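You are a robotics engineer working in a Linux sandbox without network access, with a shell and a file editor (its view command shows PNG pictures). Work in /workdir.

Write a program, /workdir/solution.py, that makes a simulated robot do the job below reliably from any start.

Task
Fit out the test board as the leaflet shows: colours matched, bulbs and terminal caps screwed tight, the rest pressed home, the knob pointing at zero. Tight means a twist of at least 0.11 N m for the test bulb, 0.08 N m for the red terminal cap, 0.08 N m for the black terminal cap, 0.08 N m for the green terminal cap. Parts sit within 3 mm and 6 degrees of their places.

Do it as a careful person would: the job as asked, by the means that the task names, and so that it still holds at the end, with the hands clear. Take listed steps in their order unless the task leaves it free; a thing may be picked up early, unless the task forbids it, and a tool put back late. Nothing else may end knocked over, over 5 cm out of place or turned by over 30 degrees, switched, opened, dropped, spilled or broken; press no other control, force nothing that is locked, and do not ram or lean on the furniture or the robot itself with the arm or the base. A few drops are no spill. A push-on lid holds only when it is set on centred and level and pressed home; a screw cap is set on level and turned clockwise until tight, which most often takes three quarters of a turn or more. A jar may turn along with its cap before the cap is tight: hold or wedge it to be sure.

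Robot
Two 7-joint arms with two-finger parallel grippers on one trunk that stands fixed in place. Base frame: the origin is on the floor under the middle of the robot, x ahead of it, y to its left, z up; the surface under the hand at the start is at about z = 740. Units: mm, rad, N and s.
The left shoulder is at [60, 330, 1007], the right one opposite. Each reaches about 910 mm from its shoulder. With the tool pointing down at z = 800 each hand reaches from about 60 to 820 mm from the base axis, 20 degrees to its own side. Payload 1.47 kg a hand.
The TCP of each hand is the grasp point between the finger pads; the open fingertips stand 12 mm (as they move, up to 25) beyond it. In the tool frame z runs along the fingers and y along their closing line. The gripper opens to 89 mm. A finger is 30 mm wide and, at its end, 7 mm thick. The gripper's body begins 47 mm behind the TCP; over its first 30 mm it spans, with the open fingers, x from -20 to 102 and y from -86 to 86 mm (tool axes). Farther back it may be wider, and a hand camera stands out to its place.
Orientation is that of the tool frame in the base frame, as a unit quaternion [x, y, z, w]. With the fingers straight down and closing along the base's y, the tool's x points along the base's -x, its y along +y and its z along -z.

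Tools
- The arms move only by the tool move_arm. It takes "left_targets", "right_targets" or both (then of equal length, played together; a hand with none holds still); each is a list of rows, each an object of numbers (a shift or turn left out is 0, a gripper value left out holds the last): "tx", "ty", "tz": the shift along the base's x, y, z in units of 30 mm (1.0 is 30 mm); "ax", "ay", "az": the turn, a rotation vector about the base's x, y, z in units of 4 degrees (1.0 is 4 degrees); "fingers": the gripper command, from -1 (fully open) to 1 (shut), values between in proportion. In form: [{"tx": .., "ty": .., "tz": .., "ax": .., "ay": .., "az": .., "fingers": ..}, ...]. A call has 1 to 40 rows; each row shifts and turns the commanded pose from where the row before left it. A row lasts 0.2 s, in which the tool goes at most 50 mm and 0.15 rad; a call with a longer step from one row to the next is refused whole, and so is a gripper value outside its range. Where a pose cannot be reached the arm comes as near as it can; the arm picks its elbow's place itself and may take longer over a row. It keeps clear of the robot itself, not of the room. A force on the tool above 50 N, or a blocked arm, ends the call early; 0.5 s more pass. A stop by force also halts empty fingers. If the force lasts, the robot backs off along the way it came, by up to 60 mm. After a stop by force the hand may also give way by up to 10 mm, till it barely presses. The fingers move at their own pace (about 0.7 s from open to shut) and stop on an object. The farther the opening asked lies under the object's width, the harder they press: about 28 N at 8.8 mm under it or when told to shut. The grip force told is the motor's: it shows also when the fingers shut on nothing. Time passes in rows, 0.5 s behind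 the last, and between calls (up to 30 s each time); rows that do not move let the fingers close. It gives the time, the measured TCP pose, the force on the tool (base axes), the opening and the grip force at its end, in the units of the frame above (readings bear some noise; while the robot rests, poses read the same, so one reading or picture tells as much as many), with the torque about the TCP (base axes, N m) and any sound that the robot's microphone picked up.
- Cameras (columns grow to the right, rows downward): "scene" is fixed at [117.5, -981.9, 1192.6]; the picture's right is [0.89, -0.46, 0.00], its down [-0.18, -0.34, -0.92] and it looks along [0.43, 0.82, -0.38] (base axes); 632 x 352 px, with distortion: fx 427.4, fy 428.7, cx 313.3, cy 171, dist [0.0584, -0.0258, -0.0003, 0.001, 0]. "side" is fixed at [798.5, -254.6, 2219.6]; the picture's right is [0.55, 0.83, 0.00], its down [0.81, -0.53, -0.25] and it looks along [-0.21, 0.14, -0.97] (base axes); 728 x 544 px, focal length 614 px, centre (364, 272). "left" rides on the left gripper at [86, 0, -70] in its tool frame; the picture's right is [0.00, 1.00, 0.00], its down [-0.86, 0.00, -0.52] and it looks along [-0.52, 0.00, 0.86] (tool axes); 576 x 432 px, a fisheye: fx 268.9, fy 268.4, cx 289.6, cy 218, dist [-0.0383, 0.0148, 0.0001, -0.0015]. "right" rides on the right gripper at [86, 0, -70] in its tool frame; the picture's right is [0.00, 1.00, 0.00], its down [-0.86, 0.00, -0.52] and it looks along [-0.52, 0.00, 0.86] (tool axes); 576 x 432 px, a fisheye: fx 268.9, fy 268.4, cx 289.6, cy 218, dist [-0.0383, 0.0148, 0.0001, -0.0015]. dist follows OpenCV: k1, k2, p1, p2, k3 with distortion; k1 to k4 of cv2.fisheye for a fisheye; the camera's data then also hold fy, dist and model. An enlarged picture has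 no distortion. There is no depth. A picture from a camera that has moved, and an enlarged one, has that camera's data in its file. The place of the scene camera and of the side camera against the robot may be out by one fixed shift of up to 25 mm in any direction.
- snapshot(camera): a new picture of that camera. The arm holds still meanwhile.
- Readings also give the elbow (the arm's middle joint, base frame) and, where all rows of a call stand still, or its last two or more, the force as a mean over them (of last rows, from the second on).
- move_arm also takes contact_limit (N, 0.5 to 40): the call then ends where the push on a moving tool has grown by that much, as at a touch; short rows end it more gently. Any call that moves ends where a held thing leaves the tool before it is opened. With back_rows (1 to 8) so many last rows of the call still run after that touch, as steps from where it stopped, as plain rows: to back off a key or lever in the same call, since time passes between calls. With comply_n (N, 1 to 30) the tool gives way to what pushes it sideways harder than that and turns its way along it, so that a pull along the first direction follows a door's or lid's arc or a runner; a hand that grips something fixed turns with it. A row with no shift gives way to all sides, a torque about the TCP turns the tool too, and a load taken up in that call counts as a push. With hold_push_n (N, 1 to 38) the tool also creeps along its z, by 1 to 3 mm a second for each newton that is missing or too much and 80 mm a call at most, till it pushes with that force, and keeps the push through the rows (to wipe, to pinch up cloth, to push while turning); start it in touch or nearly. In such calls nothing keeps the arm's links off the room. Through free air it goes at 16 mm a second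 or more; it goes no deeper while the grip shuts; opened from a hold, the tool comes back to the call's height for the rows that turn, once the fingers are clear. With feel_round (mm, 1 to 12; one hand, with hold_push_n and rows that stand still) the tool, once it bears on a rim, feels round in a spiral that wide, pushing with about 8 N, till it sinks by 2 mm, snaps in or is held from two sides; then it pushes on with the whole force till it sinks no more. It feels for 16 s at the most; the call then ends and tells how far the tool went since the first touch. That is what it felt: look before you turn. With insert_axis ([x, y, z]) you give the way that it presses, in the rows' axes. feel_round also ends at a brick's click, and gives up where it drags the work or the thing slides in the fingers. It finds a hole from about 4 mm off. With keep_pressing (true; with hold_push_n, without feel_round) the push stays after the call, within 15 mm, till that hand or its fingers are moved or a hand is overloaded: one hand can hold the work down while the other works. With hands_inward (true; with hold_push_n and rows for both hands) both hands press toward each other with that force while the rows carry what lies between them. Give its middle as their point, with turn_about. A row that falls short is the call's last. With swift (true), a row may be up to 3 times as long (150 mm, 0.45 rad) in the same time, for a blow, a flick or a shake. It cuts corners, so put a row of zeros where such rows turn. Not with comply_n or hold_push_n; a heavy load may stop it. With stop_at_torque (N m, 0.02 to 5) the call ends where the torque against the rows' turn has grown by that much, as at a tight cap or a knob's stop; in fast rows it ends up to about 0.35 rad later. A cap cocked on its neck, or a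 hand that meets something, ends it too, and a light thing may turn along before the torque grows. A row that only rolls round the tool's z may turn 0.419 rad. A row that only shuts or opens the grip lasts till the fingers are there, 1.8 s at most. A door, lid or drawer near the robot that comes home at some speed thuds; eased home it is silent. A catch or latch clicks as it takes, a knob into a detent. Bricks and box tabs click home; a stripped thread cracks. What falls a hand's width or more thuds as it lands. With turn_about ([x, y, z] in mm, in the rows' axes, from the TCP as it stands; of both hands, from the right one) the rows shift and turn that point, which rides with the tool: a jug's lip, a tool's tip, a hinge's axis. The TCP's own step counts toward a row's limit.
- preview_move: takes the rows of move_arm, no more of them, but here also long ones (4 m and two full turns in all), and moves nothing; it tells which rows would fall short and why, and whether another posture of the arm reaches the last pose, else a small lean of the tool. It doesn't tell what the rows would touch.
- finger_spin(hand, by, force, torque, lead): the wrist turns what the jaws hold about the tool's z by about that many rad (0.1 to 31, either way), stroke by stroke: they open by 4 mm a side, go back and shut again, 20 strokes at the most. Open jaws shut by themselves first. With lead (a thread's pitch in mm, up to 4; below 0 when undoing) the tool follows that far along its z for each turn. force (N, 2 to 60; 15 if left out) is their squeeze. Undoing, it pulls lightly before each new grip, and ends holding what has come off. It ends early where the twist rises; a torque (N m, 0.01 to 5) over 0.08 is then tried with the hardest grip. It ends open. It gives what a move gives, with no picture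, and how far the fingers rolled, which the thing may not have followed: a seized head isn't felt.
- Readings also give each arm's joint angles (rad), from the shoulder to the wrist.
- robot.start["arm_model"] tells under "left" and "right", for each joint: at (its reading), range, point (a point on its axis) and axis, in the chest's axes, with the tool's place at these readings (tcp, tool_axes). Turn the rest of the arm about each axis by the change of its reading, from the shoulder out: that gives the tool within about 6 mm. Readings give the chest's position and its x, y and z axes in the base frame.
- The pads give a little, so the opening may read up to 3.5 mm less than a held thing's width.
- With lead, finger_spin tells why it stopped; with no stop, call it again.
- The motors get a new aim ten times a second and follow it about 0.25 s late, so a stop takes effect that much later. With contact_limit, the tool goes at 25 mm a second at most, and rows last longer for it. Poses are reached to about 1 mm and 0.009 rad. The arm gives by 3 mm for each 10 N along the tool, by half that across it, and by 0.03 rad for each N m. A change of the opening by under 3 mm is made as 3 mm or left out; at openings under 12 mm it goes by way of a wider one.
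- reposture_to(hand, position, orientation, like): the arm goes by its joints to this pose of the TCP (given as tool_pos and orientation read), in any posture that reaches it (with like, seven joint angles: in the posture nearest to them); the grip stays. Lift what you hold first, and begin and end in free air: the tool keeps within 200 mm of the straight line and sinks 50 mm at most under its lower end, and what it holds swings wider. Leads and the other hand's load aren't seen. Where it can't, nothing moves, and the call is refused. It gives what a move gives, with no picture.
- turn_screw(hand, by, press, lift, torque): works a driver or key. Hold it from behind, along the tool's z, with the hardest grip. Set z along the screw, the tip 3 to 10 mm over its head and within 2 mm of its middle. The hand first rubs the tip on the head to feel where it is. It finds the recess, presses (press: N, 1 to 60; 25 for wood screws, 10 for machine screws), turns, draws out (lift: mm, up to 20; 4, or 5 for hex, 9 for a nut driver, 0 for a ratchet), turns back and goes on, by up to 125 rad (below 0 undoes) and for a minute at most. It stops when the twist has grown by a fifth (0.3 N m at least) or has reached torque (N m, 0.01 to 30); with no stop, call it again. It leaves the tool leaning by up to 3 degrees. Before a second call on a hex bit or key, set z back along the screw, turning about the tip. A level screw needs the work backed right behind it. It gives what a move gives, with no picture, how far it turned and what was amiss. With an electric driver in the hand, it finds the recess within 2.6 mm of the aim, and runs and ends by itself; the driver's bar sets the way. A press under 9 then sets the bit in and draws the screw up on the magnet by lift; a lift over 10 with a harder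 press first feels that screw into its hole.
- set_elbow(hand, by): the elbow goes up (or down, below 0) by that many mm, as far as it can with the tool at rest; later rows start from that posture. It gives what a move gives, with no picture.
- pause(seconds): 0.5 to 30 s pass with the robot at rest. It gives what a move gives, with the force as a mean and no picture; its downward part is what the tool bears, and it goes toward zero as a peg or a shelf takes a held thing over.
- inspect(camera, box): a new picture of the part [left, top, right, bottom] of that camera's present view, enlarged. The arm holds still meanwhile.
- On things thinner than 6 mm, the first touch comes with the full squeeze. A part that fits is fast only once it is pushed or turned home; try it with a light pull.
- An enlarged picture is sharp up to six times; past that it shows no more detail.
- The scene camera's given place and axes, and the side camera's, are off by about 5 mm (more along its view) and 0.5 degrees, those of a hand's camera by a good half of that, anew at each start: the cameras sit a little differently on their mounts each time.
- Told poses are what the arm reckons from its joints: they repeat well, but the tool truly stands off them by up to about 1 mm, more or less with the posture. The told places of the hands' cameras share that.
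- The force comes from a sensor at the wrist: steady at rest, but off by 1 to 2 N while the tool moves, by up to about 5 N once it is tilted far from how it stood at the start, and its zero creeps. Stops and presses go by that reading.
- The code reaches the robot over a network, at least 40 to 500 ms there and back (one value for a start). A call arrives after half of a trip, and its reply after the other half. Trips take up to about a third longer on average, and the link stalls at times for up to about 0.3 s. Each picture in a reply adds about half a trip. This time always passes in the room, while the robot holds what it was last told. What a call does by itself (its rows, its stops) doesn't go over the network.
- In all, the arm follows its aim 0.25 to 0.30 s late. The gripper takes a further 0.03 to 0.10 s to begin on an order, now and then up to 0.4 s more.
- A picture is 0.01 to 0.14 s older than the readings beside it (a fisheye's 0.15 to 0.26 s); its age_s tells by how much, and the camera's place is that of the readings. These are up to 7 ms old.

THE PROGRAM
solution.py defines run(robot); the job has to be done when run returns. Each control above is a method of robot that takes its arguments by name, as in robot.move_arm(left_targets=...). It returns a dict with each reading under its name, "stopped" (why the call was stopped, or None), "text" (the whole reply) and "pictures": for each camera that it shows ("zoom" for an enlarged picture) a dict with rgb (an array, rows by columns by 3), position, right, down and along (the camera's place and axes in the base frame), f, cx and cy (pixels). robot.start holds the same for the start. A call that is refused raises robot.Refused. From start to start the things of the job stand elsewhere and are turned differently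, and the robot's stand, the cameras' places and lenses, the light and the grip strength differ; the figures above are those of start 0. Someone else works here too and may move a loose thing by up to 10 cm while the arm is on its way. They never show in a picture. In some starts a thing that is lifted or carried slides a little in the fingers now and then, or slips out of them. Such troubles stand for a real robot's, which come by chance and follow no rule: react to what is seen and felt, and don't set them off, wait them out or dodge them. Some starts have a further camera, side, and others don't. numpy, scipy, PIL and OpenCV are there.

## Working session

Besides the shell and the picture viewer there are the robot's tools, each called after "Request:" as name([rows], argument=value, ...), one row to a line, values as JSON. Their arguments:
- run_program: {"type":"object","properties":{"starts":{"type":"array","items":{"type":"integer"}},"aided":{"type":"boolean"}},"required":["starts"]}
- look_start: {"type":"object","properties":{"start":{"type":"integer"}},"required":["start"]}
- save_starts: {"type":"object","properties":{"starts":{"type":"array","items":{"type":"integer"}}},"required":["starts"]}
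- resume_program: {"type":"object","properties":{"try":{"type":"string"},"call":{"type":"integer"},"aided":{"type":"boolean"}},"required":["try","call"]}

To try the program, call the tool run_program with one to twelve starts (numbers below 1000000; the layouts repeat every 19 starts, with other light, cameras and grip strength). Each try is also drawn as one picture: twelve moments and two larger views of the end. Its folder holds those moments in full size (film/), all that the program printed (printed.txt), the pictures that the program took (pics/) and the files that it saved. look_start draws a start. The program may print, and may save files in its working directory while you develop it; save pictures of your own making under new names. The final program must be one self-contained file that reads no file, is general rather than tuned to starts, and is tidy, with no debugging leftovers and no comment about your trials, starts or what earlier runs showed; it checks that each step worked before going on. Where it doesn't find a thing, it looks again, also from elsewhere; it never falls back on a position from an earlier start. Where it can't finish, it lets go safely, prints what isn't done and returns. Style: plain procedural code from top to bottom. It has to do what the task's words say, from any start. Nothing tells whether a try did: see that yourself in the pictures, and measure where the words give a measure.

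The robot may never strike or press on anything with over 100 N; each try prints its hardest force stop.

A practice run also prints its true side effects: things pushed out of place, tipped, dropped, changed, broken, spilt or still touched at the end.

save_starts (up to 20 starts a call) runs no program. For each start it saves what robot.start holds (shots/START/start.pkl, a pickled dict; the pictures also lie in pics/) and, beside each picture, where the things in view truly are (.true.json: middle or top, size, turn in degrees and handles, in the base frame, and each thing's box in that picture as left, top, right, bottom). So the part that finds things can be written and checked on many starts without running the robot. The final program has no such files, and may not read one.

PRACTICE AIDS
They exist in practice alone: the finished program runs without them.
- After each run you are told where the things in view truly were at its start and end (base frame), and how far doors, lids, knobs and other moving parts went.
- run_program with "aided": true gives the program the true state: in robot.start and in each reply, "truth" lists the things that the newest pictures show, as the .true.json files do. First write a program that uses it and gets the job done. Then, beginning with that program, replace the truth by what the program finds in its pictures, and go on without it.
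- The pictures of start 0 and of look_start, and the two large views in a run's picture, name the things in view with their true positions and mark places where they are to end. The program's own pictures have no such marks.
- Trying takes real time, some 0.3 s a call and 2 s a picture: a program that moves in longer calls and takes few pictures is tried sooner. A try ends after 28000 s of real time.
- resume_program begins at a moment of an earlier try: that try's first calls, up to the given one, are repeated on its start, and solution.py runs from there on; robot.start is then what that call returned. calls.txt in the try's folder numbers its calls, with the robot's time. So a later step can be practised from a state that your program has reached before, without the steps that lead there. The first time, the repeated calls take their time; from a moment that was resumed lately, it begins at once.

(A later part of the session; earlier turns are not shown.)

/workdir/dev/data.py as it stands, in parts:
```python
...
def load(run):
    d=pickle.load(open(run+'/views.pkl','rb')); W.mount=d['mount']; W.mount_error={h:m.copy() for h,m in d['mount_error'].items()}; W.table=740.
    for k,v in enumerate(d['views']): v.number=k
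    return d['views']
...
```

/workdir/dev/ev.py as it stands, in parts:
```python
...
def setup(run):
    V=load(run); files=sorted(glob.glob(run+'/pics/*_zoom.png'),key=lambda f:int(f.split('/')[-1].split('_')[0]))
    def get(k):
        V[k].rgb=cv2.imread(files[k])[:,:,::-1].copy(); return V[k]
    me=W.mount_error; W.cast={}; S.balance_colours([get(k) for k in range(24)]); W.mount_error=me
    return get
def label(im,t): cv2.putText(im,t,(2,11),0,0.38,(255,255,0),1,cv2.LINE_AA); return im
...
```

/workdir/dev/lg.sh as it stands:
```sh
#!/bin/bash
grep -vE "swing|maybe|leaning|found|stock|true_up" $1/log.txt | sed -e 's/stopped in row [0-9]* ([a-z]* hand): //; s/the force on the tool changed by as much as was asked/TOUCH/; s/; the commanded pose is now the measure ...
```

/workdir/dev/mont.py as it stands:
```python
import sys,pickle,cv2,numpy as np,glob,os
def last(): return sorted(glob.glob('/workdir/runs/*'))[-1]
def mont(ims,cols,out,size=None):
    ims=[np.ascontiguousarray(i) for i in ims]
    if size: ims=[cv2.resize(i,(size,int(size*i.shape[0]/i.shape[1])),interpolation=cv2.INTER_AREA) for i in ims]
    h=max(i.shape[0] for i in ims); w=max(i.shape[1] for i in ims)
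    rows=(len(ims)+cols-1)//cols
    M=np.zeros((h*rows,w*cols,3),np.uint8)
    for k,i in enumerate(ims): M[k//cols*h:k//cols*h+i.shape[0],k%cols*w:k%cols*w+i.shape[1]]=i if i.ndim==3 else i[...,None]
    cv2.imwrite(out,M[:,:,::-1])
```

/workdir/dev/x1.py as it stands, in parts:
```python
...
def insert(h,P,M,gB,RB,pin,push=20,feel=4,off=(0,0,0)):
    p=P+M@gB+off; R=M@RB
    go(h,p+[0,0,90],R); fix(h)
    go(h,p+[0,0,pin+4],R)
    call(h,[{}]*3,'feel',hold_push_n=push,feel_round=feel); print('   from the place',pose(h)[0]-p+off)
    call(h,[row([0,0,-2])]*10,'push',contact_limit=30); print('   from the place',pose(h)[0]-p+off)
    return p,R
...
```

View /workdir/runs/022_start52/film.png

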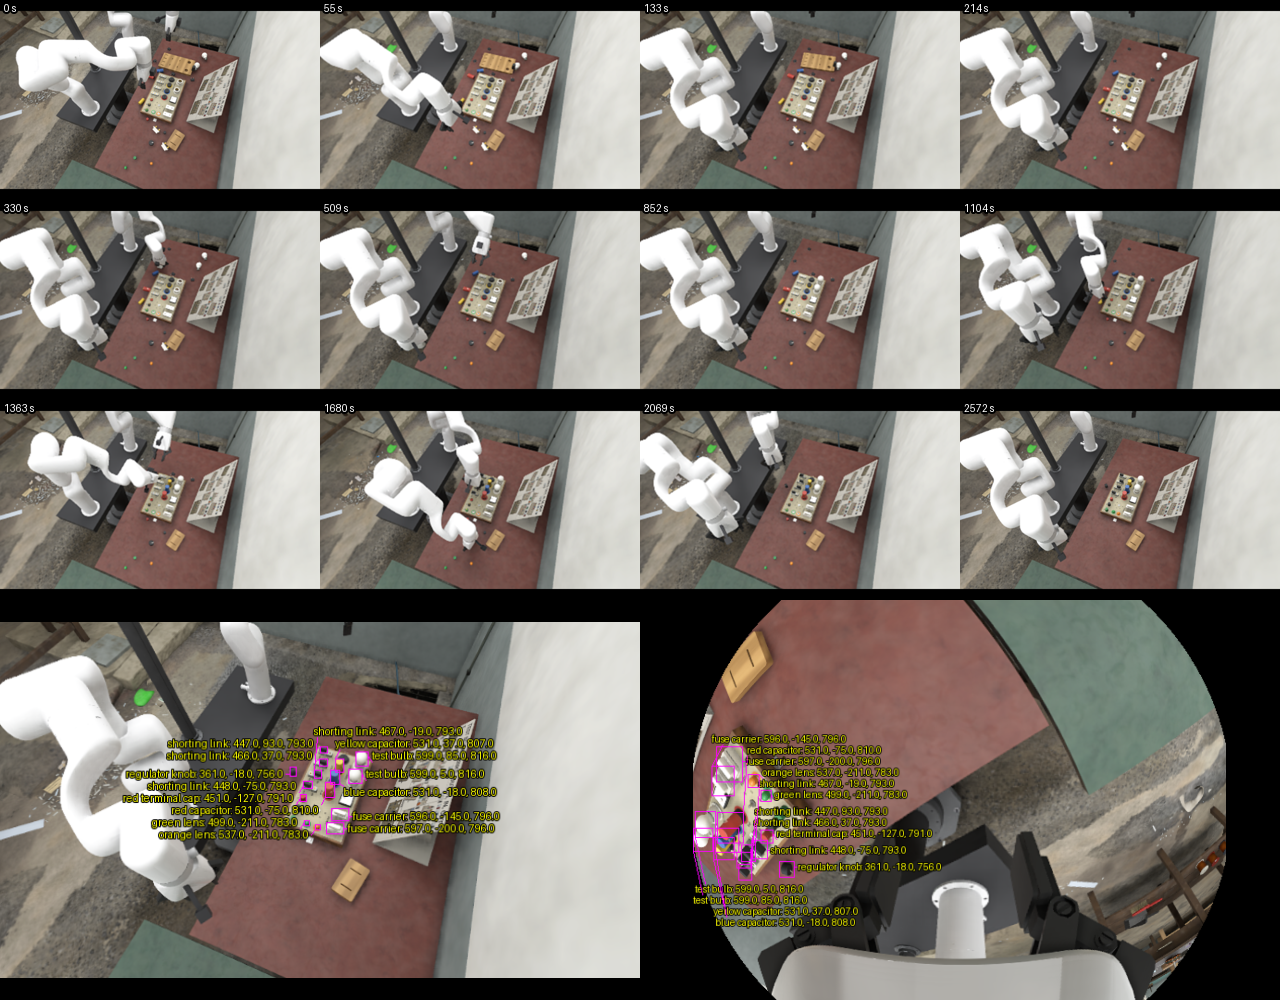

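```bash
cd /workdir && cp -r dev/src dev/src_022 && grep -vE "swing|maybe|leaning" runs/022_start52/log.txt | head -90 | cut -c1-220
```

```text
[50 65] table 296.00 996.00 -652.00 544.00 leaflet [ 733.33 -180.    764.24  232.  ] racks [array([517.19, 282.77, 282.01, 164.39]), array([ 700.19, -333.21,  103.63,  140.71])]
[70 102] true_up 12 210 0.22 [524.92 -54.31 771.64] [ 0.1   0.    2.27 -3.29 -0.03 -0.18  0.11  2.41 -0.43 -2.   -0.2  -0.02  0.04] 1.67
[70 102] true_up 12 216 0.15 [524.92 -54.3  771.71] [ 0.1   0.34  2.27 -3.69 -0.06 -0.26  0.11  2.44 -0.45 -2.09 -0.21 -0.02  0.03] 1.58
[70 102] table 294.00 996.00 -656.00 546.00 leaflet [ 735.13 -182.    763.56  234.  ] racks [array([516.29, 284.06, 284.12, 166.59]), array([ 700.16, -334.13,  103.65,  138.94])]
[70 102]     pins [ 0.   -1.28] -90 -90
[70 102]     pins [ 0.   -1.14] -90 -90
[70 102]     pins [ 8.62 -2.73] -2 -2
[70 102]     pins [-2.53  8.44] 8 0
[70 102]     pins [ 8.75 -2.77] 0 0
[70 102]     pins [14.95 -1.48] -88 -88
[70 102]     pins [-1.29 14.95] -8 0
[70 102]     pins [15.21 -1.22] 0 0
[70 102]     pins [ 7.24 -2.44] -2 -2
[70 102]     pins [-2.53  7.33] -26 -2
[70 102]     pins [ 7.12 -2.44] 2 2
[70 102]   found link [517.39 167.09 745.9 ] axis [0.41 0.91 0.  ] share 0.84 fit 1.01
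[70 102]   found knob [ 561.68 -407.13  748.96] axis [-0.  0.  1.] share 0.67 fit 1.31
[70 102]   found black capacitor [659.13 261.14 774.28] axis [ 0. -0.  1.] share 0.56 fit 0.52
[70 102]   found link [679.92 175.73 745.98] axis [ 0.34 -0.94 -0.  ] share 0.76 fit 1.22
[70 102]   found link [394.4  420.55 745.56] axis [ 0.33  0.94 -0.  ] share 0.74 fit 1.33
[70 102]   found link [332.78 246.13 745.73] axis [-0.81  0.59 -0.  ] share 0.74 fit 1.34
[70 102]   found black terminal cap [ 620.05 -312.24  748.63] axis [-0.  0.  1.] share 0.56 fit 1.06
[70 102]   found blue capacitor [414.65 161.46 754.68] axis [-0.87 -0.5  -0.01] share 0.74 fit 1.21
[70 102]   found green terminal cap [ 502.16 -525.27  748.78] axis [0. 0. 1.] share 0.67 fit 1.10
[70 102]   found green lens [ 472.47 -593.82  747.77] axis [0. 0. 1.] share 0.66 fit 1.68
[70 102]   found orange lens [ 607.85 -517.42  747.97] axis [0. 0. 1.] share 0.70 fit 1.68
[70 102]   found red capacitor [358.54  79.7  755.7 ] axis [ 0.99 -0.12 -0.01] share 0.79 fit 1.21
[70 102]   found red terminal cap [ 476.09 -266.87  749.05] axis [ 0. -0.  1.] share 0.80 fit 1.13
[70 102]   found bulb [717.28 432.12 759.36] axis [-0.53  0.83  0.19] share 0.85 fit 1.26
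[70 102]   found bulb [678.53 301.02 759.44] axis [-0.    0.98  0.19] share 0.85 fit 1.06
[70 102]   found fuse [ 561.03 -314.1   751.72] axis [-0.41 -0.86 -0.31] share 0.76 fit 1.09
[70 102]   found fuse [ 652.01 -395.93  753.2 ] axis [-0.53 -0.75 -0.39] share 0.70 fit 0.97
[70 102]   found yellow capacitor [ 382.18 -159.34  753.67] axis [ 0.31  0.95 -0.  ] share 0.75 fit 1.05
[70 102] PICK black capacitor left axial [659.13 261.14 774.28] cost 0.15 z [-0.  0. -1.] w 24.83 42.83
[73 135]     pins [0.   1.92] -90 -28
[73 135]   hover black capacitor fit 0.52 0.08 moved [ 1.42 -0.24  8.94] [  41.63 -175.04   -1.03]
[73 135] SETBACK the black capacitor is not where it was
[80 142]   stock link [517.39 167.09 745.9 ] 1.01 0.99 (np.float64(0.5835310353284275), np.float64(0.0970614648848297))
[80 142]   stock link [679.92 175.73 745.98] 1.22 1.40 (np.float64(0.29023223232561945), np.float64(0.16609510877105327))
[80 142]   stock bulb [717.28 432.12 759.36] 1.26 1.02 (np.float64(2.338946850921704), np.float64(2.5345472538055027))
[80 142]   stock bulb [678.53 301.02 759.44] 1.06 0.22 (np.float64(3.6734554618866273), np.float64(2.2083678550034875))
[80 142]     pins [ 0.   -3.17] -90 -90
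[80 142]     pins [ 0.   -3.69] -90 -90
[80 142]   found black capacitor [659.31 306.12 774.5 ] axis [-0.01  0.    1.  ] share 0.74 fit 0.74
[80 142]   found bulb [691.69 307.95 759.59] axis [-0.17  0.97  0.19] share 0.84 fit 1.11
[80 142] PICK black capacitor left axial [659.31 306.12 774.5 ] cost 3.94 z [ 0.01 -0.   -1.  ] w 24.86 36.86
[83 153]     pins [ 0.   -1.01] -90 -90
[83 153]   hover black capacitor fit 0.74 0.80 moved [0.32 0.71 0.13] [  0.01  -0.1  -90.53]
[84 158]    > move_arm left {'contact_limit': 5} [659.5 306.8 804.1] F [0.1, 0.0, -0.2] w 37.20 
[86 162] PASS black capacitor left axial
[91 168]     pins [-0.51 -2.47] -54 0
[91 168]   grip black capacitor left 2 fit 0.40 foot moved [-15.91   0.17  -1.44] turned [ -0.27 -27.82  -0.23] SLID
[92 174]    > move_arm right {'contact_limit': 5} [429.  -10.1 932.2] F [-0.2, 0.2, 1.3] w 43.20 
[95 178] SETBACK the black capacitor could not be passed on
[95 178] PASS black capacitor left axial
[99 181]     pins [-1.01  0.26] -32 0
[99 181]   grip black capacitor left 2 fit 0.35 foot moved [-17.9   -0.33  -3.05] turned [  0.33 -11.89   0.12] SLID
[100 187]    > move_arm right {'contact_limit': 5} [430.1 -10.5 931.7] F [-0.4, 0.3, 1.4] w 42.80 
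[102 189]    > move_arm left {} [429.7  34.6 948.4] F [-0.2, -0.1, 0.1] w 44.80 stopped in row 1 (right hand): the held thing left the tool; the commanded pose is now the measured one
[103 192]    > move_arm left {} [429.2  83.7 998.5] F [0.1, 0.1, 0.4] w 44.80 heard: thud, thud, thud, thud
[105 192] SETBACK the black capacitor slipped out of the fingers
[113 204]   stock link [517.39 167.09 745.9 ] 1.01 1.16 (np.float64(0.262109929944099), np.float64(0.23813122067308212))
[113 204]     pins [-4.33 -1.47] -30 34
[113 204]   stock blue capacitor [414.65 161.46 754.68] 1.21 0.14 (np.float64(53.15775771654224), np.float64(179.26416077297372))
[113 204]     pins [-1.4  -5.68] -34 -34
[113 204]   stock red capacitor [358.54  79.7  755.7 ] 1.21 0.09 (np.float64(1.8822090457967646), np.float64(34.119603152250434))
[113 204]   stock red terminal cap [ 476.09 -266.87  749.05] 1.13 0.94 (np.float64(0.8065683615074463), np.float64(0.9150764696515595))
[113 204]     pins [ 4.82 -3.09] 0 0
[113 204]   stock yellow capacitor [ 382.18 -159.34  753.67] 1.05 1.07 (np.float64(0.7625452872944164), np.float64(0.4779891178992997))
[113 204]     pins [ 7.83 -5.01] -26 -26
[113 204]     pins [-5.01  7.7 ] 30 -26
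[113 204]     pins [ 8.18 -4.61] 2 2
[113 204]     pins [ 7.69 -3.4 ] -26 -26
[113 204]     pins [-3.13  7.57] -86 -26
[113 204]     pins [ 8.82 -3.51] 10 10
[113 204]   found blue capacitor [386.99 124.71 754.53] axis [-0.58 -0.81 -0.01] share 0.73 fit 1.09
[113 204]   found red capacitor [375.69 -46.6  755.67] axis [ 1.    0.05 -0.01] share 0.64 fit 1.09
[164 280] table 294.00 992.74 -656.00 546.00 leaflet [ 734.1 -184.   763.1  234. ] racks [array([ 700.14, -335.18,  103.65,  140.86])]
[164 280]   stock link [517.39 167.09 745.9 ] 1.01 1.14 (np.float64(0.25557030954497184), np.float64(0.06676574243910292))
[164 280]   stock knob [ 561.68 -407.13  748.96] 1.31 1.21 (np.float64(0.3390636159001546), np.float64(0.3384715806989191))
[164 280]   stock link [679.92 175.73 745.98] 1.22 1.32 (np.float64(0.466760615907399), np.float64(0.08137748180476752))
[164 280]   stock link [394.4  420.55 745.56] 1.33 1.31 (np.float64(0.35226120520283677), np.float64(0.1357505982417653))
[164 280]   stock link [332.78 246.13 745.73] 1.34 1.36 (np.float64(0.29856977187923406), np.float64(0.07944195598786088))
[164 280]   stock black terminal cap [ 620.05 -312.24  748.63] 1.06 1.05 (np.float64(0.1954997390194828), np.float64(0.30129125841972887))
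[164 280]   stock green terminal cap [ 502.16 -525.27  748.78] 1.10 1.07 (np.float64(0.4688055400193685), np.float64(0.46124790961353856))
[164 280]   stock green lens [ 472.47 -593.82  747.77] 1.68 1.72 (np.float64(0.487767100576253), np.float64(0.23027209127614195))
[164 280]   stock orange lens [ 607.85 -517.42  747.97] 1.68 1.66 (np.float64(0.684038610582616), np.float64(0.12122862640325169))
[164 280]   stock red terminal cap [ 476.09 -266.87  749.05] 1.13 1.20 (np.float64(0.36294492333789474), np.float64(0.5457284540462174))
[164 280]   stock bulb [717.28 432.12 759.36] 1.26 1.14 (np.float64(0.48208773782424735), np.float64(0.9156699830092685))
[164 280]   stock fuse [ 561.03 -314.1   751.72] 1.09 1.10 (np.float64(0.27337643310621457), np.float64(0.40384545895497226))
```

```bash
cd /workdir && cat dev/ev.py; ls runs/022_start52/pics | sed -n 1,5p; sed -n 80,108p runs/022_start52/calls.txt | cut -c1-150; ls runs/022_start52/pics | wc -l; ls runs/022_start52/film; cat dev/data.py
```

```text
import sys; sys.path.insert(0,'/workdir/dev')
from data import *
K={k.name:k for k in S.KINDS}
def events(run):
    out=[]
    with open(run+'/events.pkl','rb') as f:
        while True:
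            try: out.append(pickle.load(f))
            except EOFError: return out
def setup(run):
    V=load(run); files=sorted(glob.glob(run+'/pics/*_zoom.png'),key=lambda f:int(f.split('/')[-1].split('_')[0]))
    def get(k):
        V[k].rgb=cv2.imread(files[k])[:,:,::-1].copy(); return V[k]
    me=W.mount_error; W.cast={}; S.balance_colours([get(k) for k in range(24)]); W.mount_error=me
    return get
def label(im,t): cv2.putText(im,t,(2,11),0,0.38,(255,255,0),1,cv2.LINE_AA); return im
if __name__=='__main__':
    run,size,cols=sys.argv[1],int(sys.argv[2]),int(sys.argv[3]); get=setup(run); calls=[int(a) for a in sys.argv[4:]]
    ims=[label(draw(get(k),K[e['kind']],e['pose'],size),f"{e['call']} {e['name']} {e['fit']:.2f}") for e in events(run) if e['call'] in calls for k in e['views']]
    mont(ims,cols,'/workdir/pics/a.png')
000_left.json
000_left.png
000_right.json
000_right.png
000_scene.json
80 142.3 s inspect
81 149.9 s move_arm
82 153.3 s reposture_to
83 153.4 s inspect
84 158.1 s move_arm
85 159.1 s move_arm
86 162.0 s move_arm
87 164.2 s reposture_to
88 165.4 s move_arm
89 167.8 s reposture_to
90 167.8 s inspect
91 167.9 s inspect
92 173.7 s move_arm
93 174.9 s move_arm
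94 176.2 s move_arm
95 178.4 s move_arm
96 179.6 s move_arm
97 180.8 s move_arm
98 180.9 s inspect
99 181.0 s inspect
100 186.8 s move_arm
101 188.0 s move_arm
102 189.1 s move_arm
103 191.9 s move_arm
104 192.0 s inspect
105 192.1 s inspect
106 193.6 s move_arm
107 196.3 s reposture_to
108 196.3 s inspect
846
00_0s.png
01_55s.png
02_133s.png
03_214s.png
04_330s.png
05_509s.png
06_852s.png
07_1104s.png
08_1363s.png
09_1680s.png
10_2069s.png
11_2572s.png
import sys,pickle,glob,json,cv2,numpy as np
sys.path.insert(0,'/workdir'); sys.path.insert(0,'/workdir/dev')
import solution as S
from mont import mont
W=S.world
def load(run):
    d=pickle.load(open(run+'/views.pkl','rb')); W.mount=d['mount']; W.mount_error={h:m.copy() for h,m in d['mount_error'].items()}; W.table=740.
    for k,v in enumerate(d['views']): v.number=k
    return d['views']
def pix(run,v):
    v.rgb=cv2.imread(sorted(glob.glob(run+'/pics/*_zoom.png'),key=lambda f:int(f.split('/')[-1].split('_')[0]))[v.number])[:,:,::-1].copy(); return v
def views(run): return [pix(run,v) for v in load(run)]
def truth(n):
    best=[]
    for f in glob.glob(f'/workdir/shots/{n%19}/pics/*.true.json'):
        for o in json.load(open(f))['things']:
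            if not any(o['name']==b['name'] and o['centre']==b['centre'] for b in best): best.append(o)
    return best
def draw(v,kind,place,size=200,pad=1.25):
    c=S.apply(place,kind.middle); u=S.project(v,c); r=kind.radius*pad*v.f/S.apply(S.inverse(S.eye(v)),c)[2]; k=size/(2*r)
    im=cv2.warpAffine(v.rgb,np.array([[k,0,size/2-k*u[0]],[0,k,size/2-k*u[1]]]),(size,size),flags=cv2.INTER_CUBIC)
    ch,rim=S.visible_edges(kind,place,v)
    for p,b in zip((S.project(v,S.apply(place,kind.edges.points[ch]))-u)*k+size/2,rim): cv2.circle(im,(int(p[0]*8),int(p[1]*8)),5,(0,255,255) if b else (255,0,255),-1,cv2.LINE_AA,3)
    return im
def scene(run):
    V=views(run); W.cast={}; W.parts=[]; W.held=dict.fromkeys(S.HANDS); W.mount_error={h:np.eye(4) for h in S.HANDS}
    S.balance_colours(V[:24]); S.find_board(V[:24]); ok=S.true_up(V[:32]); S.map_fixtures(V[:24]); return V
def compare(parts,n):
    out=[]
    for o in truth(n):
        name={'test bulb':'bulb','fuse carrier':'fuse','shorting link':'link','regulator knob':'knob'}.get(o['name'],o['name'])
        d=[S.middle(p)-o['centre'] for p in parts if p.kind.name==name]
        d=min(d,key=np.linalg.norm) if d else np.ones(3)*99
        out.append((name,d))
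    return out
```

```bash
cd /workdir && python3 - <<'E'
import sys; sys.path.insert(0,'dev')
from ev import *
run='runs/022_start52'; get=setup(run); V=load(run)
ims=[label(cv2.resize(get(v.number).rgb,(400,400)),str(v.call)) for v in V if 71<=v.call<=113]
mont(ims,4,'pics/a.png')
E
```

```text
(no output)
```

View /workdir/pics/a.png

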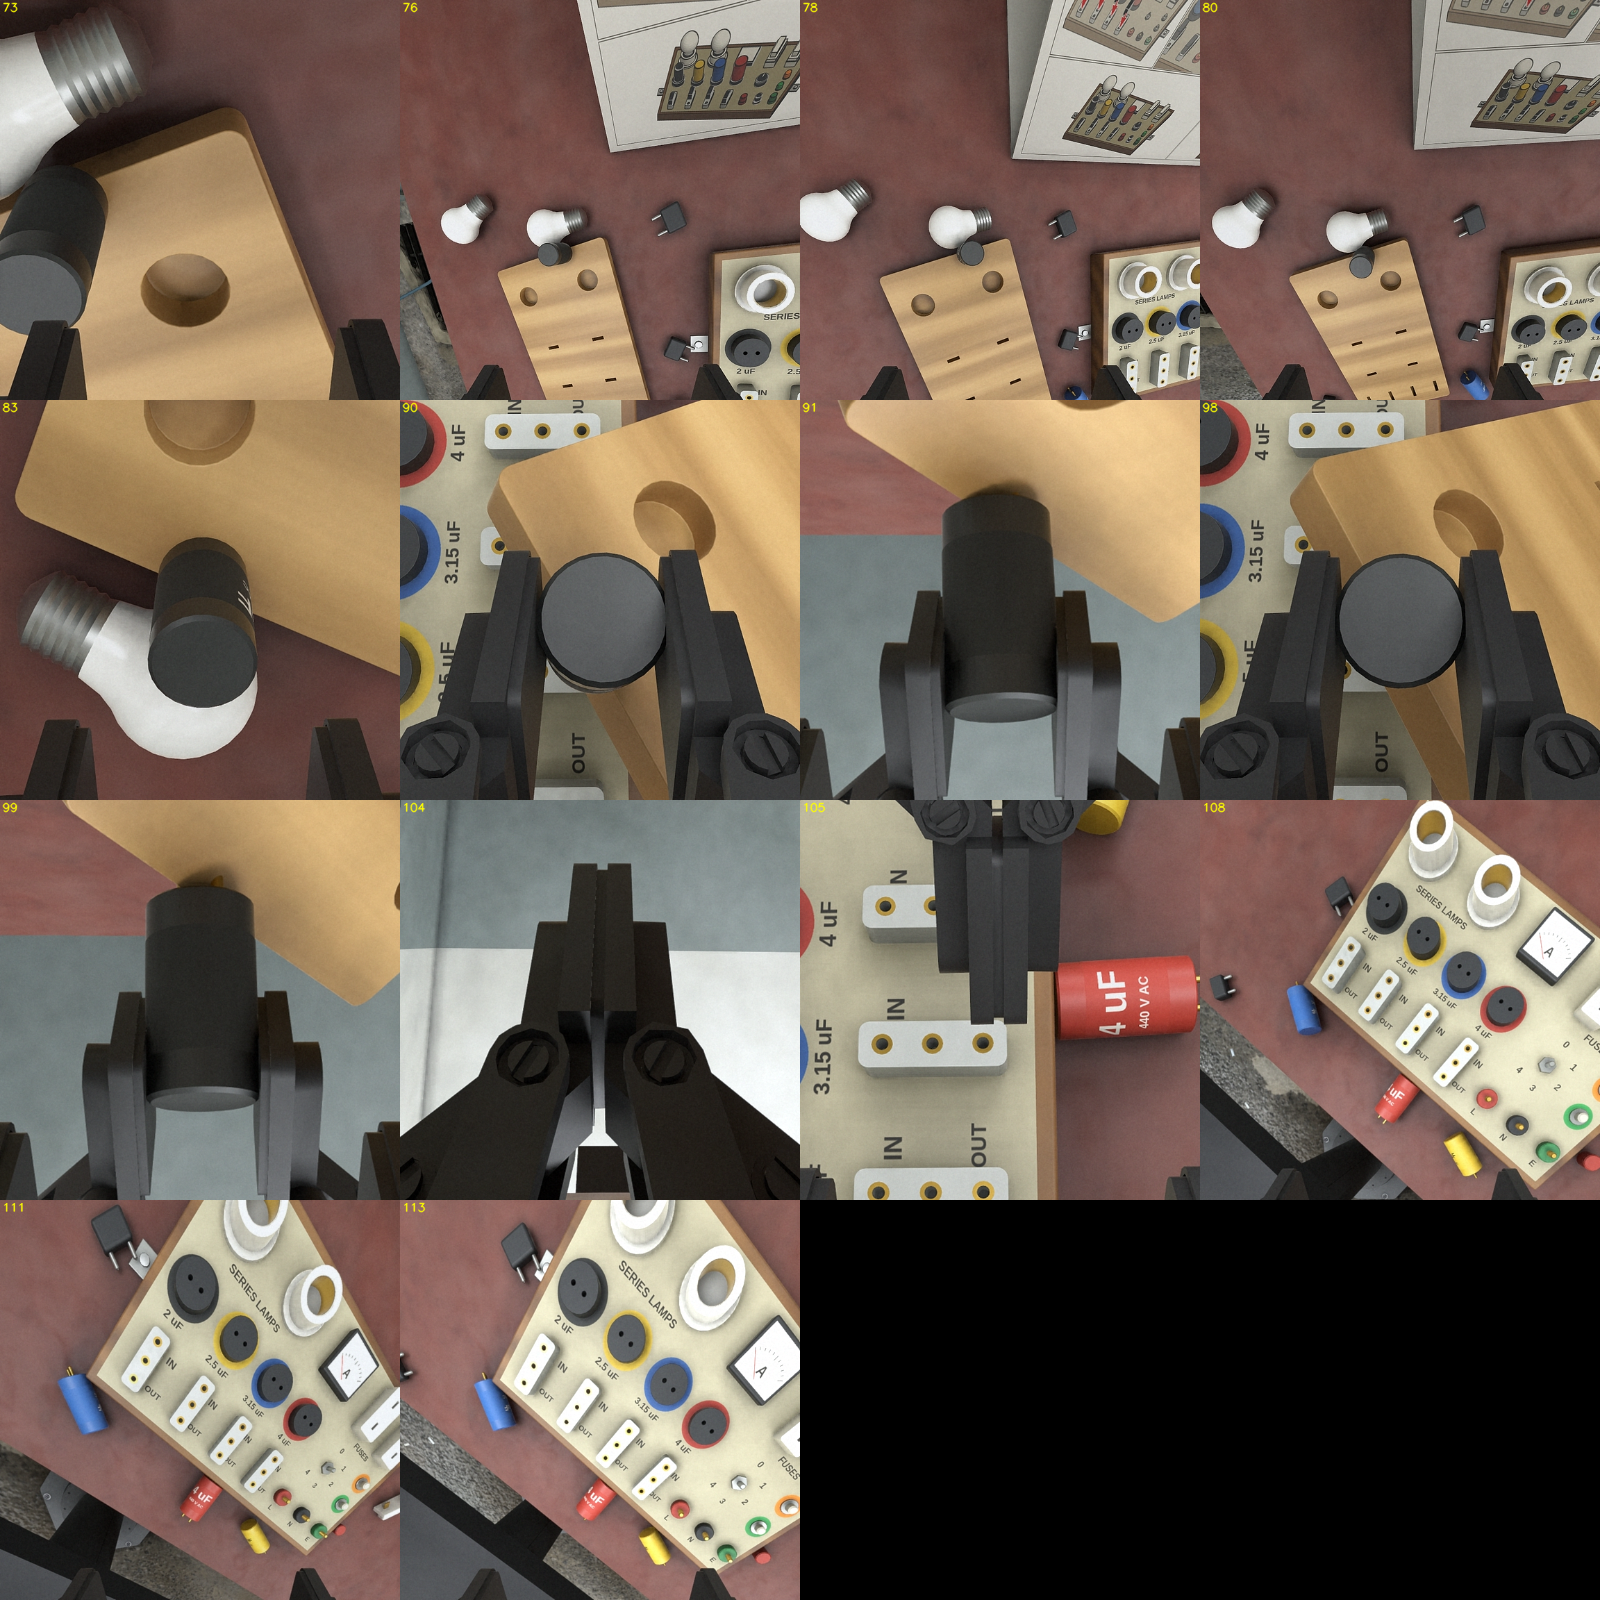

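```bash
cd /workdir && ls runs | tail -32 | tr '\n' ' '; echo; grep -nE "black capacitor|table " runs/016_start33/log.txt | grep -vE "maybe" | head -40 | cut -c1-200; cat runs/016_start33/printed.txt
```

```text
013_start14 013_start15 013_start16 013_start17 013_start18 013_start4 013_start8 014_start0 014_start3 014_start5 015_start0 015_start2 015_start5 016_start20 016_start23 016_start25 016_start26 016_start28 016_start29 016_start31 016_start33 017_start28 018_start29 019_start33 020_start29 021_start9 022_start45 022_start47 022_start50 022_start52 022_start55 022_start56 
6:[50 67] table 296.00 996.00 -658.00 542.00 leaflet [ 738.38 -186.    762.07  228.  ] racks [array([517.09, 280.98, 284.63, 165.63]), array([ 700.76, -335.82,  104.52,  139.07])]
20:[70 105] table 296.00 994.00 -654.00 544.00 leaflet [ 734.86 -184.    764.21  232.  ] racks [array([516.53, 283.19, 285.36, 168.22]), array([ 699.73, -333.74,  103.39,  137.52])]
39:[70 105]     leaning black capacitor 0.58 0.60 2.04 [-1.3 -0.3 -0.8]
98:[70 105]   found black capacitor [658.81 260.57 774.2 ] axis [ 0.01 -0.01  1.  ] share 0.56 fit 0.58
248:[236 511]   stock black capacitor [658.81 260.57 774.2 ] 0.58 0.05 (np.float64(1.0669292833152402), np.float64(89.95423126406908))
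350:[428 874] SETBACK no black capacitor was found
351:[428 874] SETBACK no black capacitor was found
352:[428 874] SETBACK no black capacitor was found
353:[428 874] SETBACK no black capacitor was found
354:[428 874] SETBACK no black capacitor was found
355:[428 874] SETBACK no black capacitor was found
356:[428 874] SETBACK no black capacitor was found
357:[428 874] SETBACK no black capacitor was found
358:[428 874] SETBACK no black capacitor was found
Setback: the left hand was stopped on its way
Setback: the left hand was stopped on its way
Setback: the left hand was stopped on its way
Setback: the bulb is not where it was
Setback: no black capacitor was found
Setback: no black capacitor was found
Setback: no black capacitor was found
Setback: no black capacitor was found
Setback: no black capacitor was found
Setback: no black capacitor was found
Setback: no black capacitor was found
Setback: no black capacitor was found
Setback: no black capacitor was found
Setback: the yellow capacitor could not be gripped
Setback: the red capacitor is not fast in its seat
Setback: no red capacitor was found
Setback: no red capacitor was found
Setback: no red capacitor was found
Setback: no red capacitor was found
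Setback: no red capacitor was found
Setback: no red capacitor was found
Setback: no red capacitor was found
Setback: no red capacitor was found
Setback: the link is not where it was
Setback: the link could not be gripped
Setback: the link could not be gripped
Setback: the link could not be gripped
Setback: the link could not be gripped
Setback: the link could not be gripped
Setback: the link could not be gripped
Setback: the link is not where it was
Setback: no link was found
Setback: no link was found
Setback: no link was found
Setback: no link was found
Setback: no link was found
Setback: no link was found
Setback: no link was found
Setback: no link was found
Setback: no link was found
Not done: black capacitor, red capacitor, link
cpu 116
```

```bash
cd /workdir && bash dev/lg.sh runs/022_start52 | grep -nE "PICK knob" | head -1; bash dev/lg.sh runs/022_start52 | awk '/PICK knob/{f=1} f' | head -90 | cut -c1-190
```

```text
450:[931 1671] PICK knob right axial [ 561.68 -407.13 748.96] cost 0.04 z [ 0. -0. -1.] w 31.96 49.96
[931 1671] PICK knob right axial [ 561.68 -407.13 748.96] cost 0.04 z [ 0. -0. -1.] w 31.96 49.96
[933 1676] hover knob fit 1.31 1.43 moved [-0.22 0.51 0.02] [ 0.09 0.21 -0.01]
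[934 1680] right {cl5} [ 561. -407.3 768.2] F [0.4, -0.6, 0.2] w 48.80 
[936 1684] SET knob right [ 517.09 -148.32 776.21] cost 0.22
[939 1690] > reposture_to right {} [ 550.7 -250.3 864.1] F [-0.6, 1.3, -1.5] w 0.00 heard: thud | stopped (right hand): the held thing left the tool
[939 1690] SETBACK the right hand was stopped on its way
[939 1690] SETBACK the knob slipped out of the fingers
[946 1697] PICK knob right axial [ 565.47 -273.69 749.1 ] cost 0.25 z [-0. -0. -1.] w 32.00 50.00
[949 1703] hover knob fit 0.53 0.59 moved [-1.29 3.82 0.19] [-0.23 -0.12 0.3 ]
[951 1709] right {cl5} [ 564.1 -269.1 768.7] F [0.6, -0.6, 0.2] w 44.00 
[953 1712] SET knob right [ 517.09 -148.32 776.21] cost 8.41
[956 1719] grip knob right 1 fit 0.68 foot moved [-0.9 -0.06 -4.15] turned [ 0.13 -5.5 0.01] SLID
[957 1722] right {cl5} [ 516.2 -146.8 839.4] F [0.3, -0.9, -0.2] w 31.50 right hand out of reach, approached as far as the arm can: row 11 (row 11: joint 7 at its end (1 is at the shoulder);
[958 1724] SETBACK the knob did not go in
[965 1735] grip knob right 2 fit 0.55 foot moved [ 5.56 -0.04 -4.44] turned [ 0.04 11.41 -0.09] SLID
[965 1735] SETBACK the knob cannot be set in as it is held
[966 1735] grip knob right 1 fit 0.62 foot moved [ 0.71 -0.18 -0.54] turned [0.35 0.8 0.03] 
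[966 1735] PUT knob right [364.66 -17.29 741.36] z [ 0. 0. -1.]
[969 1743] grip knob right 1 fit 0.59 foot moved [ 0.03 0.13 -0.74] turned [-0.02 0.54 0.1 ] 
[970 1746] right {cl4} [361. -20.9 768.5] F [0.4, -0.8, 0.9] w 31.50 TOUCH
[1025 1822] table 294.00 994.00 -656.00 546.00 leaflet [ 734.79 -184. 763.25 232. ] racks [array([ 701.03, -333.37, 103.5 , 137.19])]
[1025 1822] PICK knob right axial [364. -18. 750.71] cost 1.51 z [ 0.07 0.08 -0.99] w 31.92 49.92
[1028 1830] hover knob fit 0.53 0.55 moved [-5.13 4.15 0.04] [-0.22 -0.17 -1.49]
[1028 1830] SETBACK the knob is not where it was
[1035 1837] PICK knob right axial [360.33 -10.77 749.14] cost 0.18 z [-0. 0. -1.] w 31.80 49.80
[1038 1842] hover knob fit 0.51 0.35 moved [-0.6 -3.89 0.07] [-0.03 -0.02 -0.89]
[1038 1842] SETBACK the knob is not where it was
[1095 1916] table 294.00 994.00 -656.00 546.00 leaflet [ 735.97 -168. 761.08 234. ] racks [array([ 700.99, -333.55, 101.51, 136.09])]
[1095 1916] PICK knob right axial [358.61 -13.49 749.15] cost 0.01 z [ 0. 0. -1.] w 31.92 49.92
[1098 1924] hover knob fit 0.54 0.60 moved [-2.15 -1.76 0.21] [0.05 0.04 0.57]
[1099 1929] right {cl5} [357.1 -15.5 768.6] F [0.6, -0.8, 0.1] w 50.00 
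[1101 1932] SET knob right [ 517.09 -148.32 776.21] cost 0.02
[1104 1936] grip knob right 1 fit 0.65 foot moved [-0.91 -0.12 -4.65] turned [ 0.12 -5.64 0.03] SLID
[1105 1940] right {cl5} [ 518. -149. 816.8] F [0.7, -1.2, 0.3] w 31.50 TOUCH
[1105 1940] over [ 1.08 0.5 16.61]
[1106 1942] sink 2.50 [ 0.98 0.5 19.11] F [-0.3 0. 3. ] []
[1107 1943] sink 4.00 [ 0.88 0.4 19.11] F [-0.5 0.3 8.8] []
[1108 1944] eased [ 0.98 0.5 19.11] F [ 0. -0.1 0.1] []
[1109 1960] right {push10, feel3} [ 509.9 -146.2 813.6] F [-0.1, -0.6, 7.2] w 31.20 went: [-7.9, 2.6, -3.3]
[1109 1960] felt [-7.02 3.3 13.41] []
[1110 1960] grip knob right 1 fit 0.62 foot moved [ 0.33 -0.07 -0.65] turned [-0.03 1.93 -0.04] 
[1110 1960] sits 13.41 (np.float64(7.493707001211492), np.float64(63.74288564911546))
[1112 1964] SETBACK the knob did not go in
[1117 1969] grip knob right 2 fit 0.57 foot moved [ 5.88 -0.18 -5.23] turned [ 0.09 19.68 -0.27] SLID
[1117 1969] SETBACK the knob cannot be set in as it is held
[1118 1969] grip knob right 1 fit 0.79 foot moved [ 0.99 0. -0.46] turned [ 0.01 1.56 -0.06] 
[1118 1969] PUT knob right [365.56 -16.34 743.58] z [-0. -0. -1.]
[1121 1977] grip knob right 1 fit 0.60 foot moved [-0.3 -0.03 0.02] turned [ 0.26 -0.17 -0.15] 
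[1122 1980] right {cl4} [362.2 -19.7 768.9] F [0.5, -1.3, 0.8] w 31.20 TOUCH
[1177 2055] table 294.00 994.00 -656.00 546.00 leaflet [ 734.09 -184. 763.25 232. ] racks [array([ 700.95, -333.67, 102.96, 136.32])]
[1177 2055] PICK knob left axial [364. -18. 752.7] cost 4.12 z [ 0.17 0.18 -0.97] w 31.92 49.92
[1180 2065] hover knob fit 0.54 0.47 moved [-1.9 1.77 -0.04] [-0.03 -0.19 0.2 ]
[1180 2065] SETBACK the knob is not where it was
[1237 2139] table 294.00 994.00 -656.00 546.00 leaflet [ 736.15 -184. 758.77 232. ] racks [array([ 700.85, -333.4 , 103.18, 137.16])]
[1237 2139] PICK orange lens right axial [ 607.85 -517.42 747.97] cost 0.06 z [-0. -0. -1.] w 16.98 34.98
[1240 2147] hover orange lens fit 1.68 1.81 moved [-0.62 0.44 -0.03] [-0.05 0.12 0.31]
[1241 2152] right {cl5} [ 607.2 -517.3 767.5] F [0.5, -1.3, 0.3] w 34.50 
[1243 2155] SET orange lens right [ 537.2 -210.28 774.71] cost 3.20
[1245 2158] grip orange lens right 1 fit 1.44 foot moved [-0.71 -0.33 0.45] turned [-0.02 -2.21 0.3 ] 
[1246 2161] right {cl5} [ 537.7 -210.7 813.9] F [0.4, -1.2, 0.0] w 16.80 
[1246 2161] over [ 0.42 -0.35 11.35]
[1247 2162] sink 2.50 [-0.18 -0.65 11.75] F [ 0. -0.1 0.1] []
[1248 2163] sink 2.50 [-0.18 0.55 9.25] F [0. 0.2 0.1] []
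[1249 2164] sink 2.50 [-0.38 0.55 6.35] F [-0.6 2.3 0.3] []
[1250 2166] sink 2.50 [-0.28 0.35 4.75] F [-0.9 2.7 1.2] []
[1251 2167] sink 2.50 [-0.18 0.65 3.85] F [-5.1 1.4 5.9] []
[1252 2168] sink 1.78 [-0.38 0.55 3.85] F [-1. 2.7 6.3] []
[1253 2169] eased [-0.28 0.65 3.95] F [0.4 0.8 0.8] []
[1254 2169] grip orange lens right 1 fit 1.35 foot moved [0.27 0.21 0.45] turned [-0.15 1.58 -0.13] 
[1254 2169] sits 1.45 (np.float64(0.5988377425249659), np.float64(0.36545894110848204))
[1258 2176] right {cl4} [ 538.3 -210.4 817.9] F [0.6, -1.0, 0.6] w 0.00 TOUCH
[1258 2176] touch at 2.26 []
[1259 2177] sink 4.00 [-0.2 -0.2 6.06] F [0.3 0. 5.3] []
[1260 2178] sink 4.00 [-0.1 0.2 5.86] F [-0.4 -0.6 11.6] []
[1261 2180] right {} [ 537.6 -210.2 816.3] F [-0.8, -1.2, 17.7] w 0.00 heard: snap
[1261 2180] sink 4.00 [-0.7 0.2 4.66] F [-1.4 -0.2 17.1] ['snap']
[1262 2181] eased [-1.4 -0.3 5.06] F [ 0.1 -0.5 2. ] ['snap']
[1265 2184] seated orange lens 1.38 [-0.38 0.6 0.1 ] [ 0.22 0.71 -0.1 ]
[1265 2184] PICK green lens right axial [ 472.47 -593.82 747.77] cost 0.19 z [-0. -0. -1.] w 16.98 34.98
[1268 2188] hover green lens fit 1.68 1.77 moved [ 0.03 1.28 -0. ] [ 0.01 0. -0.08]
[1269 2193] right {cl5} [ 473.4 -591.9 767.1] F [0.7, -1.5, 0.3] w 34.80 
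[1271 2196] SET green lens right [ 499.2 -210.35 774.71] cost 6.01
[1273 2199] grip green lens right 1 fit 1.51 foot moved [-0.1 0.09 -0.09] turned [-0.02 -0.31 0.01] 
[1274 2203] right {cl5} [ 499.4 -209.7 813.9] F [0.6, -1.3, 0.2] w 16.50 
[1274 2203] over [-0.57 0.4 11.68]
[1275 2204] sink 2.50 [-0.07 0.3 10.88] F [-0.2 -0.3 -0.2] []
[1276 2206] sink 2.50 [-0.07 0.4 9.48] F [-0.5 -0.3 1.8] []
[1277 2207] sink 4.00 [-0.97 -0.3 4.88] F [2.5 0.4 0. ] []
[1278 2208] sink 2.50 [-0.17 0.1 3.68] F [-0.9 -0.4 4. ] []
[1279 2209] sink 3.40 [-0.27 0.1 3.68] F [-0.8 -0.2 9.5] []
```

```bash
cd /workdir && python3 dev/ev.py runs/022_start52 250 6 933 949 956 965 966 969 1028 1038 1098 1104 1117 1121 1180; bash dev/lg.sh runs/022_start52 | grep -B6 -A3 -E "SETBACK the (yellow|link|left)" | cut -c1-190
```

```text
[559 1059] pins [ 7.94 -1.95] -2 -2
[559 1059] pins [15.88 -1.29] -2 -2
[559 1059] PICK yellow capacitor left side [ 382.18 -159.34 753.67] cost 21.92 z [ 0.2 -0.07 -0.98] w 26.90 40.90
[563 1073] pins [2.67 0.61] 0 0
[563 1073] hover yellow capacitor fit 1.05 1.21 moved [-0.17 0.02 0.39] [ 0.47 -0.16 0.32]
[564 1077] left {cl5} [ 373.6 -168.7 779.8] F [-0.6, -0.7, 0.7] w 40.80 TOUCH
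[566 1080] SETBACK the yellow capacitor could not be gripped
[573 1087] pins [13.72 -0.68] 0 0
[573 1087] pins [ 8.06 -1.71] 0 0
[573 1087] pins [-1.6 8.11] -86 -90
[573 1087] pins [ 8.11 -1.69] 4 4
[573 1087] PICK yellow capacitor left side [ 381.94 -159.24 753.39] cost 23.55 z [-0. -0. -1.] w 27.00 32.00
[576 1095] pins [2.18 0.52] 2 2
[576 1095] hover yellow capacitor fit 1.10 1.17 moved [-2.02 -0.36 -0.08] [ 0.61 1.8 -0.59]
[578 1100] left {cl5} [ 375.9 -170.2 787.1] F [-0.4, -0.1, 1.0] w 40.50 TOUCH
[580 1103] SETBACK the yellow capacitor could not be gripped
[587 1110] pins [12.83 -0.67] -2 -2
[587 1110] pins [ 8.08 -1.15] -2 -2
[587 1110] pins [-1.16 8.14] -82 88
--
[817 1481] seated link 1.18 [ 0.11 -0.03 0.16] [ 0.04 0.23 -0.25]
[817 1481] PICK link left side [394.4 420.55 745.56] cost 13.56 z [ 0. -0. -1.] w 29.00 47.00
[819 1486] hover link fit 1.33 1.55 moved [ 0.7 0.05 -0.03] [-0.13 0.07 -0. ]
[820 1491] left {cl5} [391.4 409.9 765.7] F [0.1, -0.4, 0.3] w 48.80 
[822 1494] PASS link left side
[824 1499] > reposture_to left {} [411.9 369.2 833.9] F [0.7, -1.5, 1.1] w 0.00 stopped (left hand): the held thing left the tool
[824 1499] SETBACK the left hand was stopped on its way
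[824 1499] SETBACK the link slipped out of the fingers
[831 1508] PICK link left side [403.94 369.77 745.74] cost 13.00 z [ 0. 0. -1.] w 29.00 47.00
[834 1514] hover link fit 1.25 1.55 moved [ 0.39 -1.2 -0.07] [ 0.12 -0.05 0.33]
[835 1519] left {cl5} [402.9 378.4 766.5] F [0.2, -0.6, 0.2] w 47.20 
```

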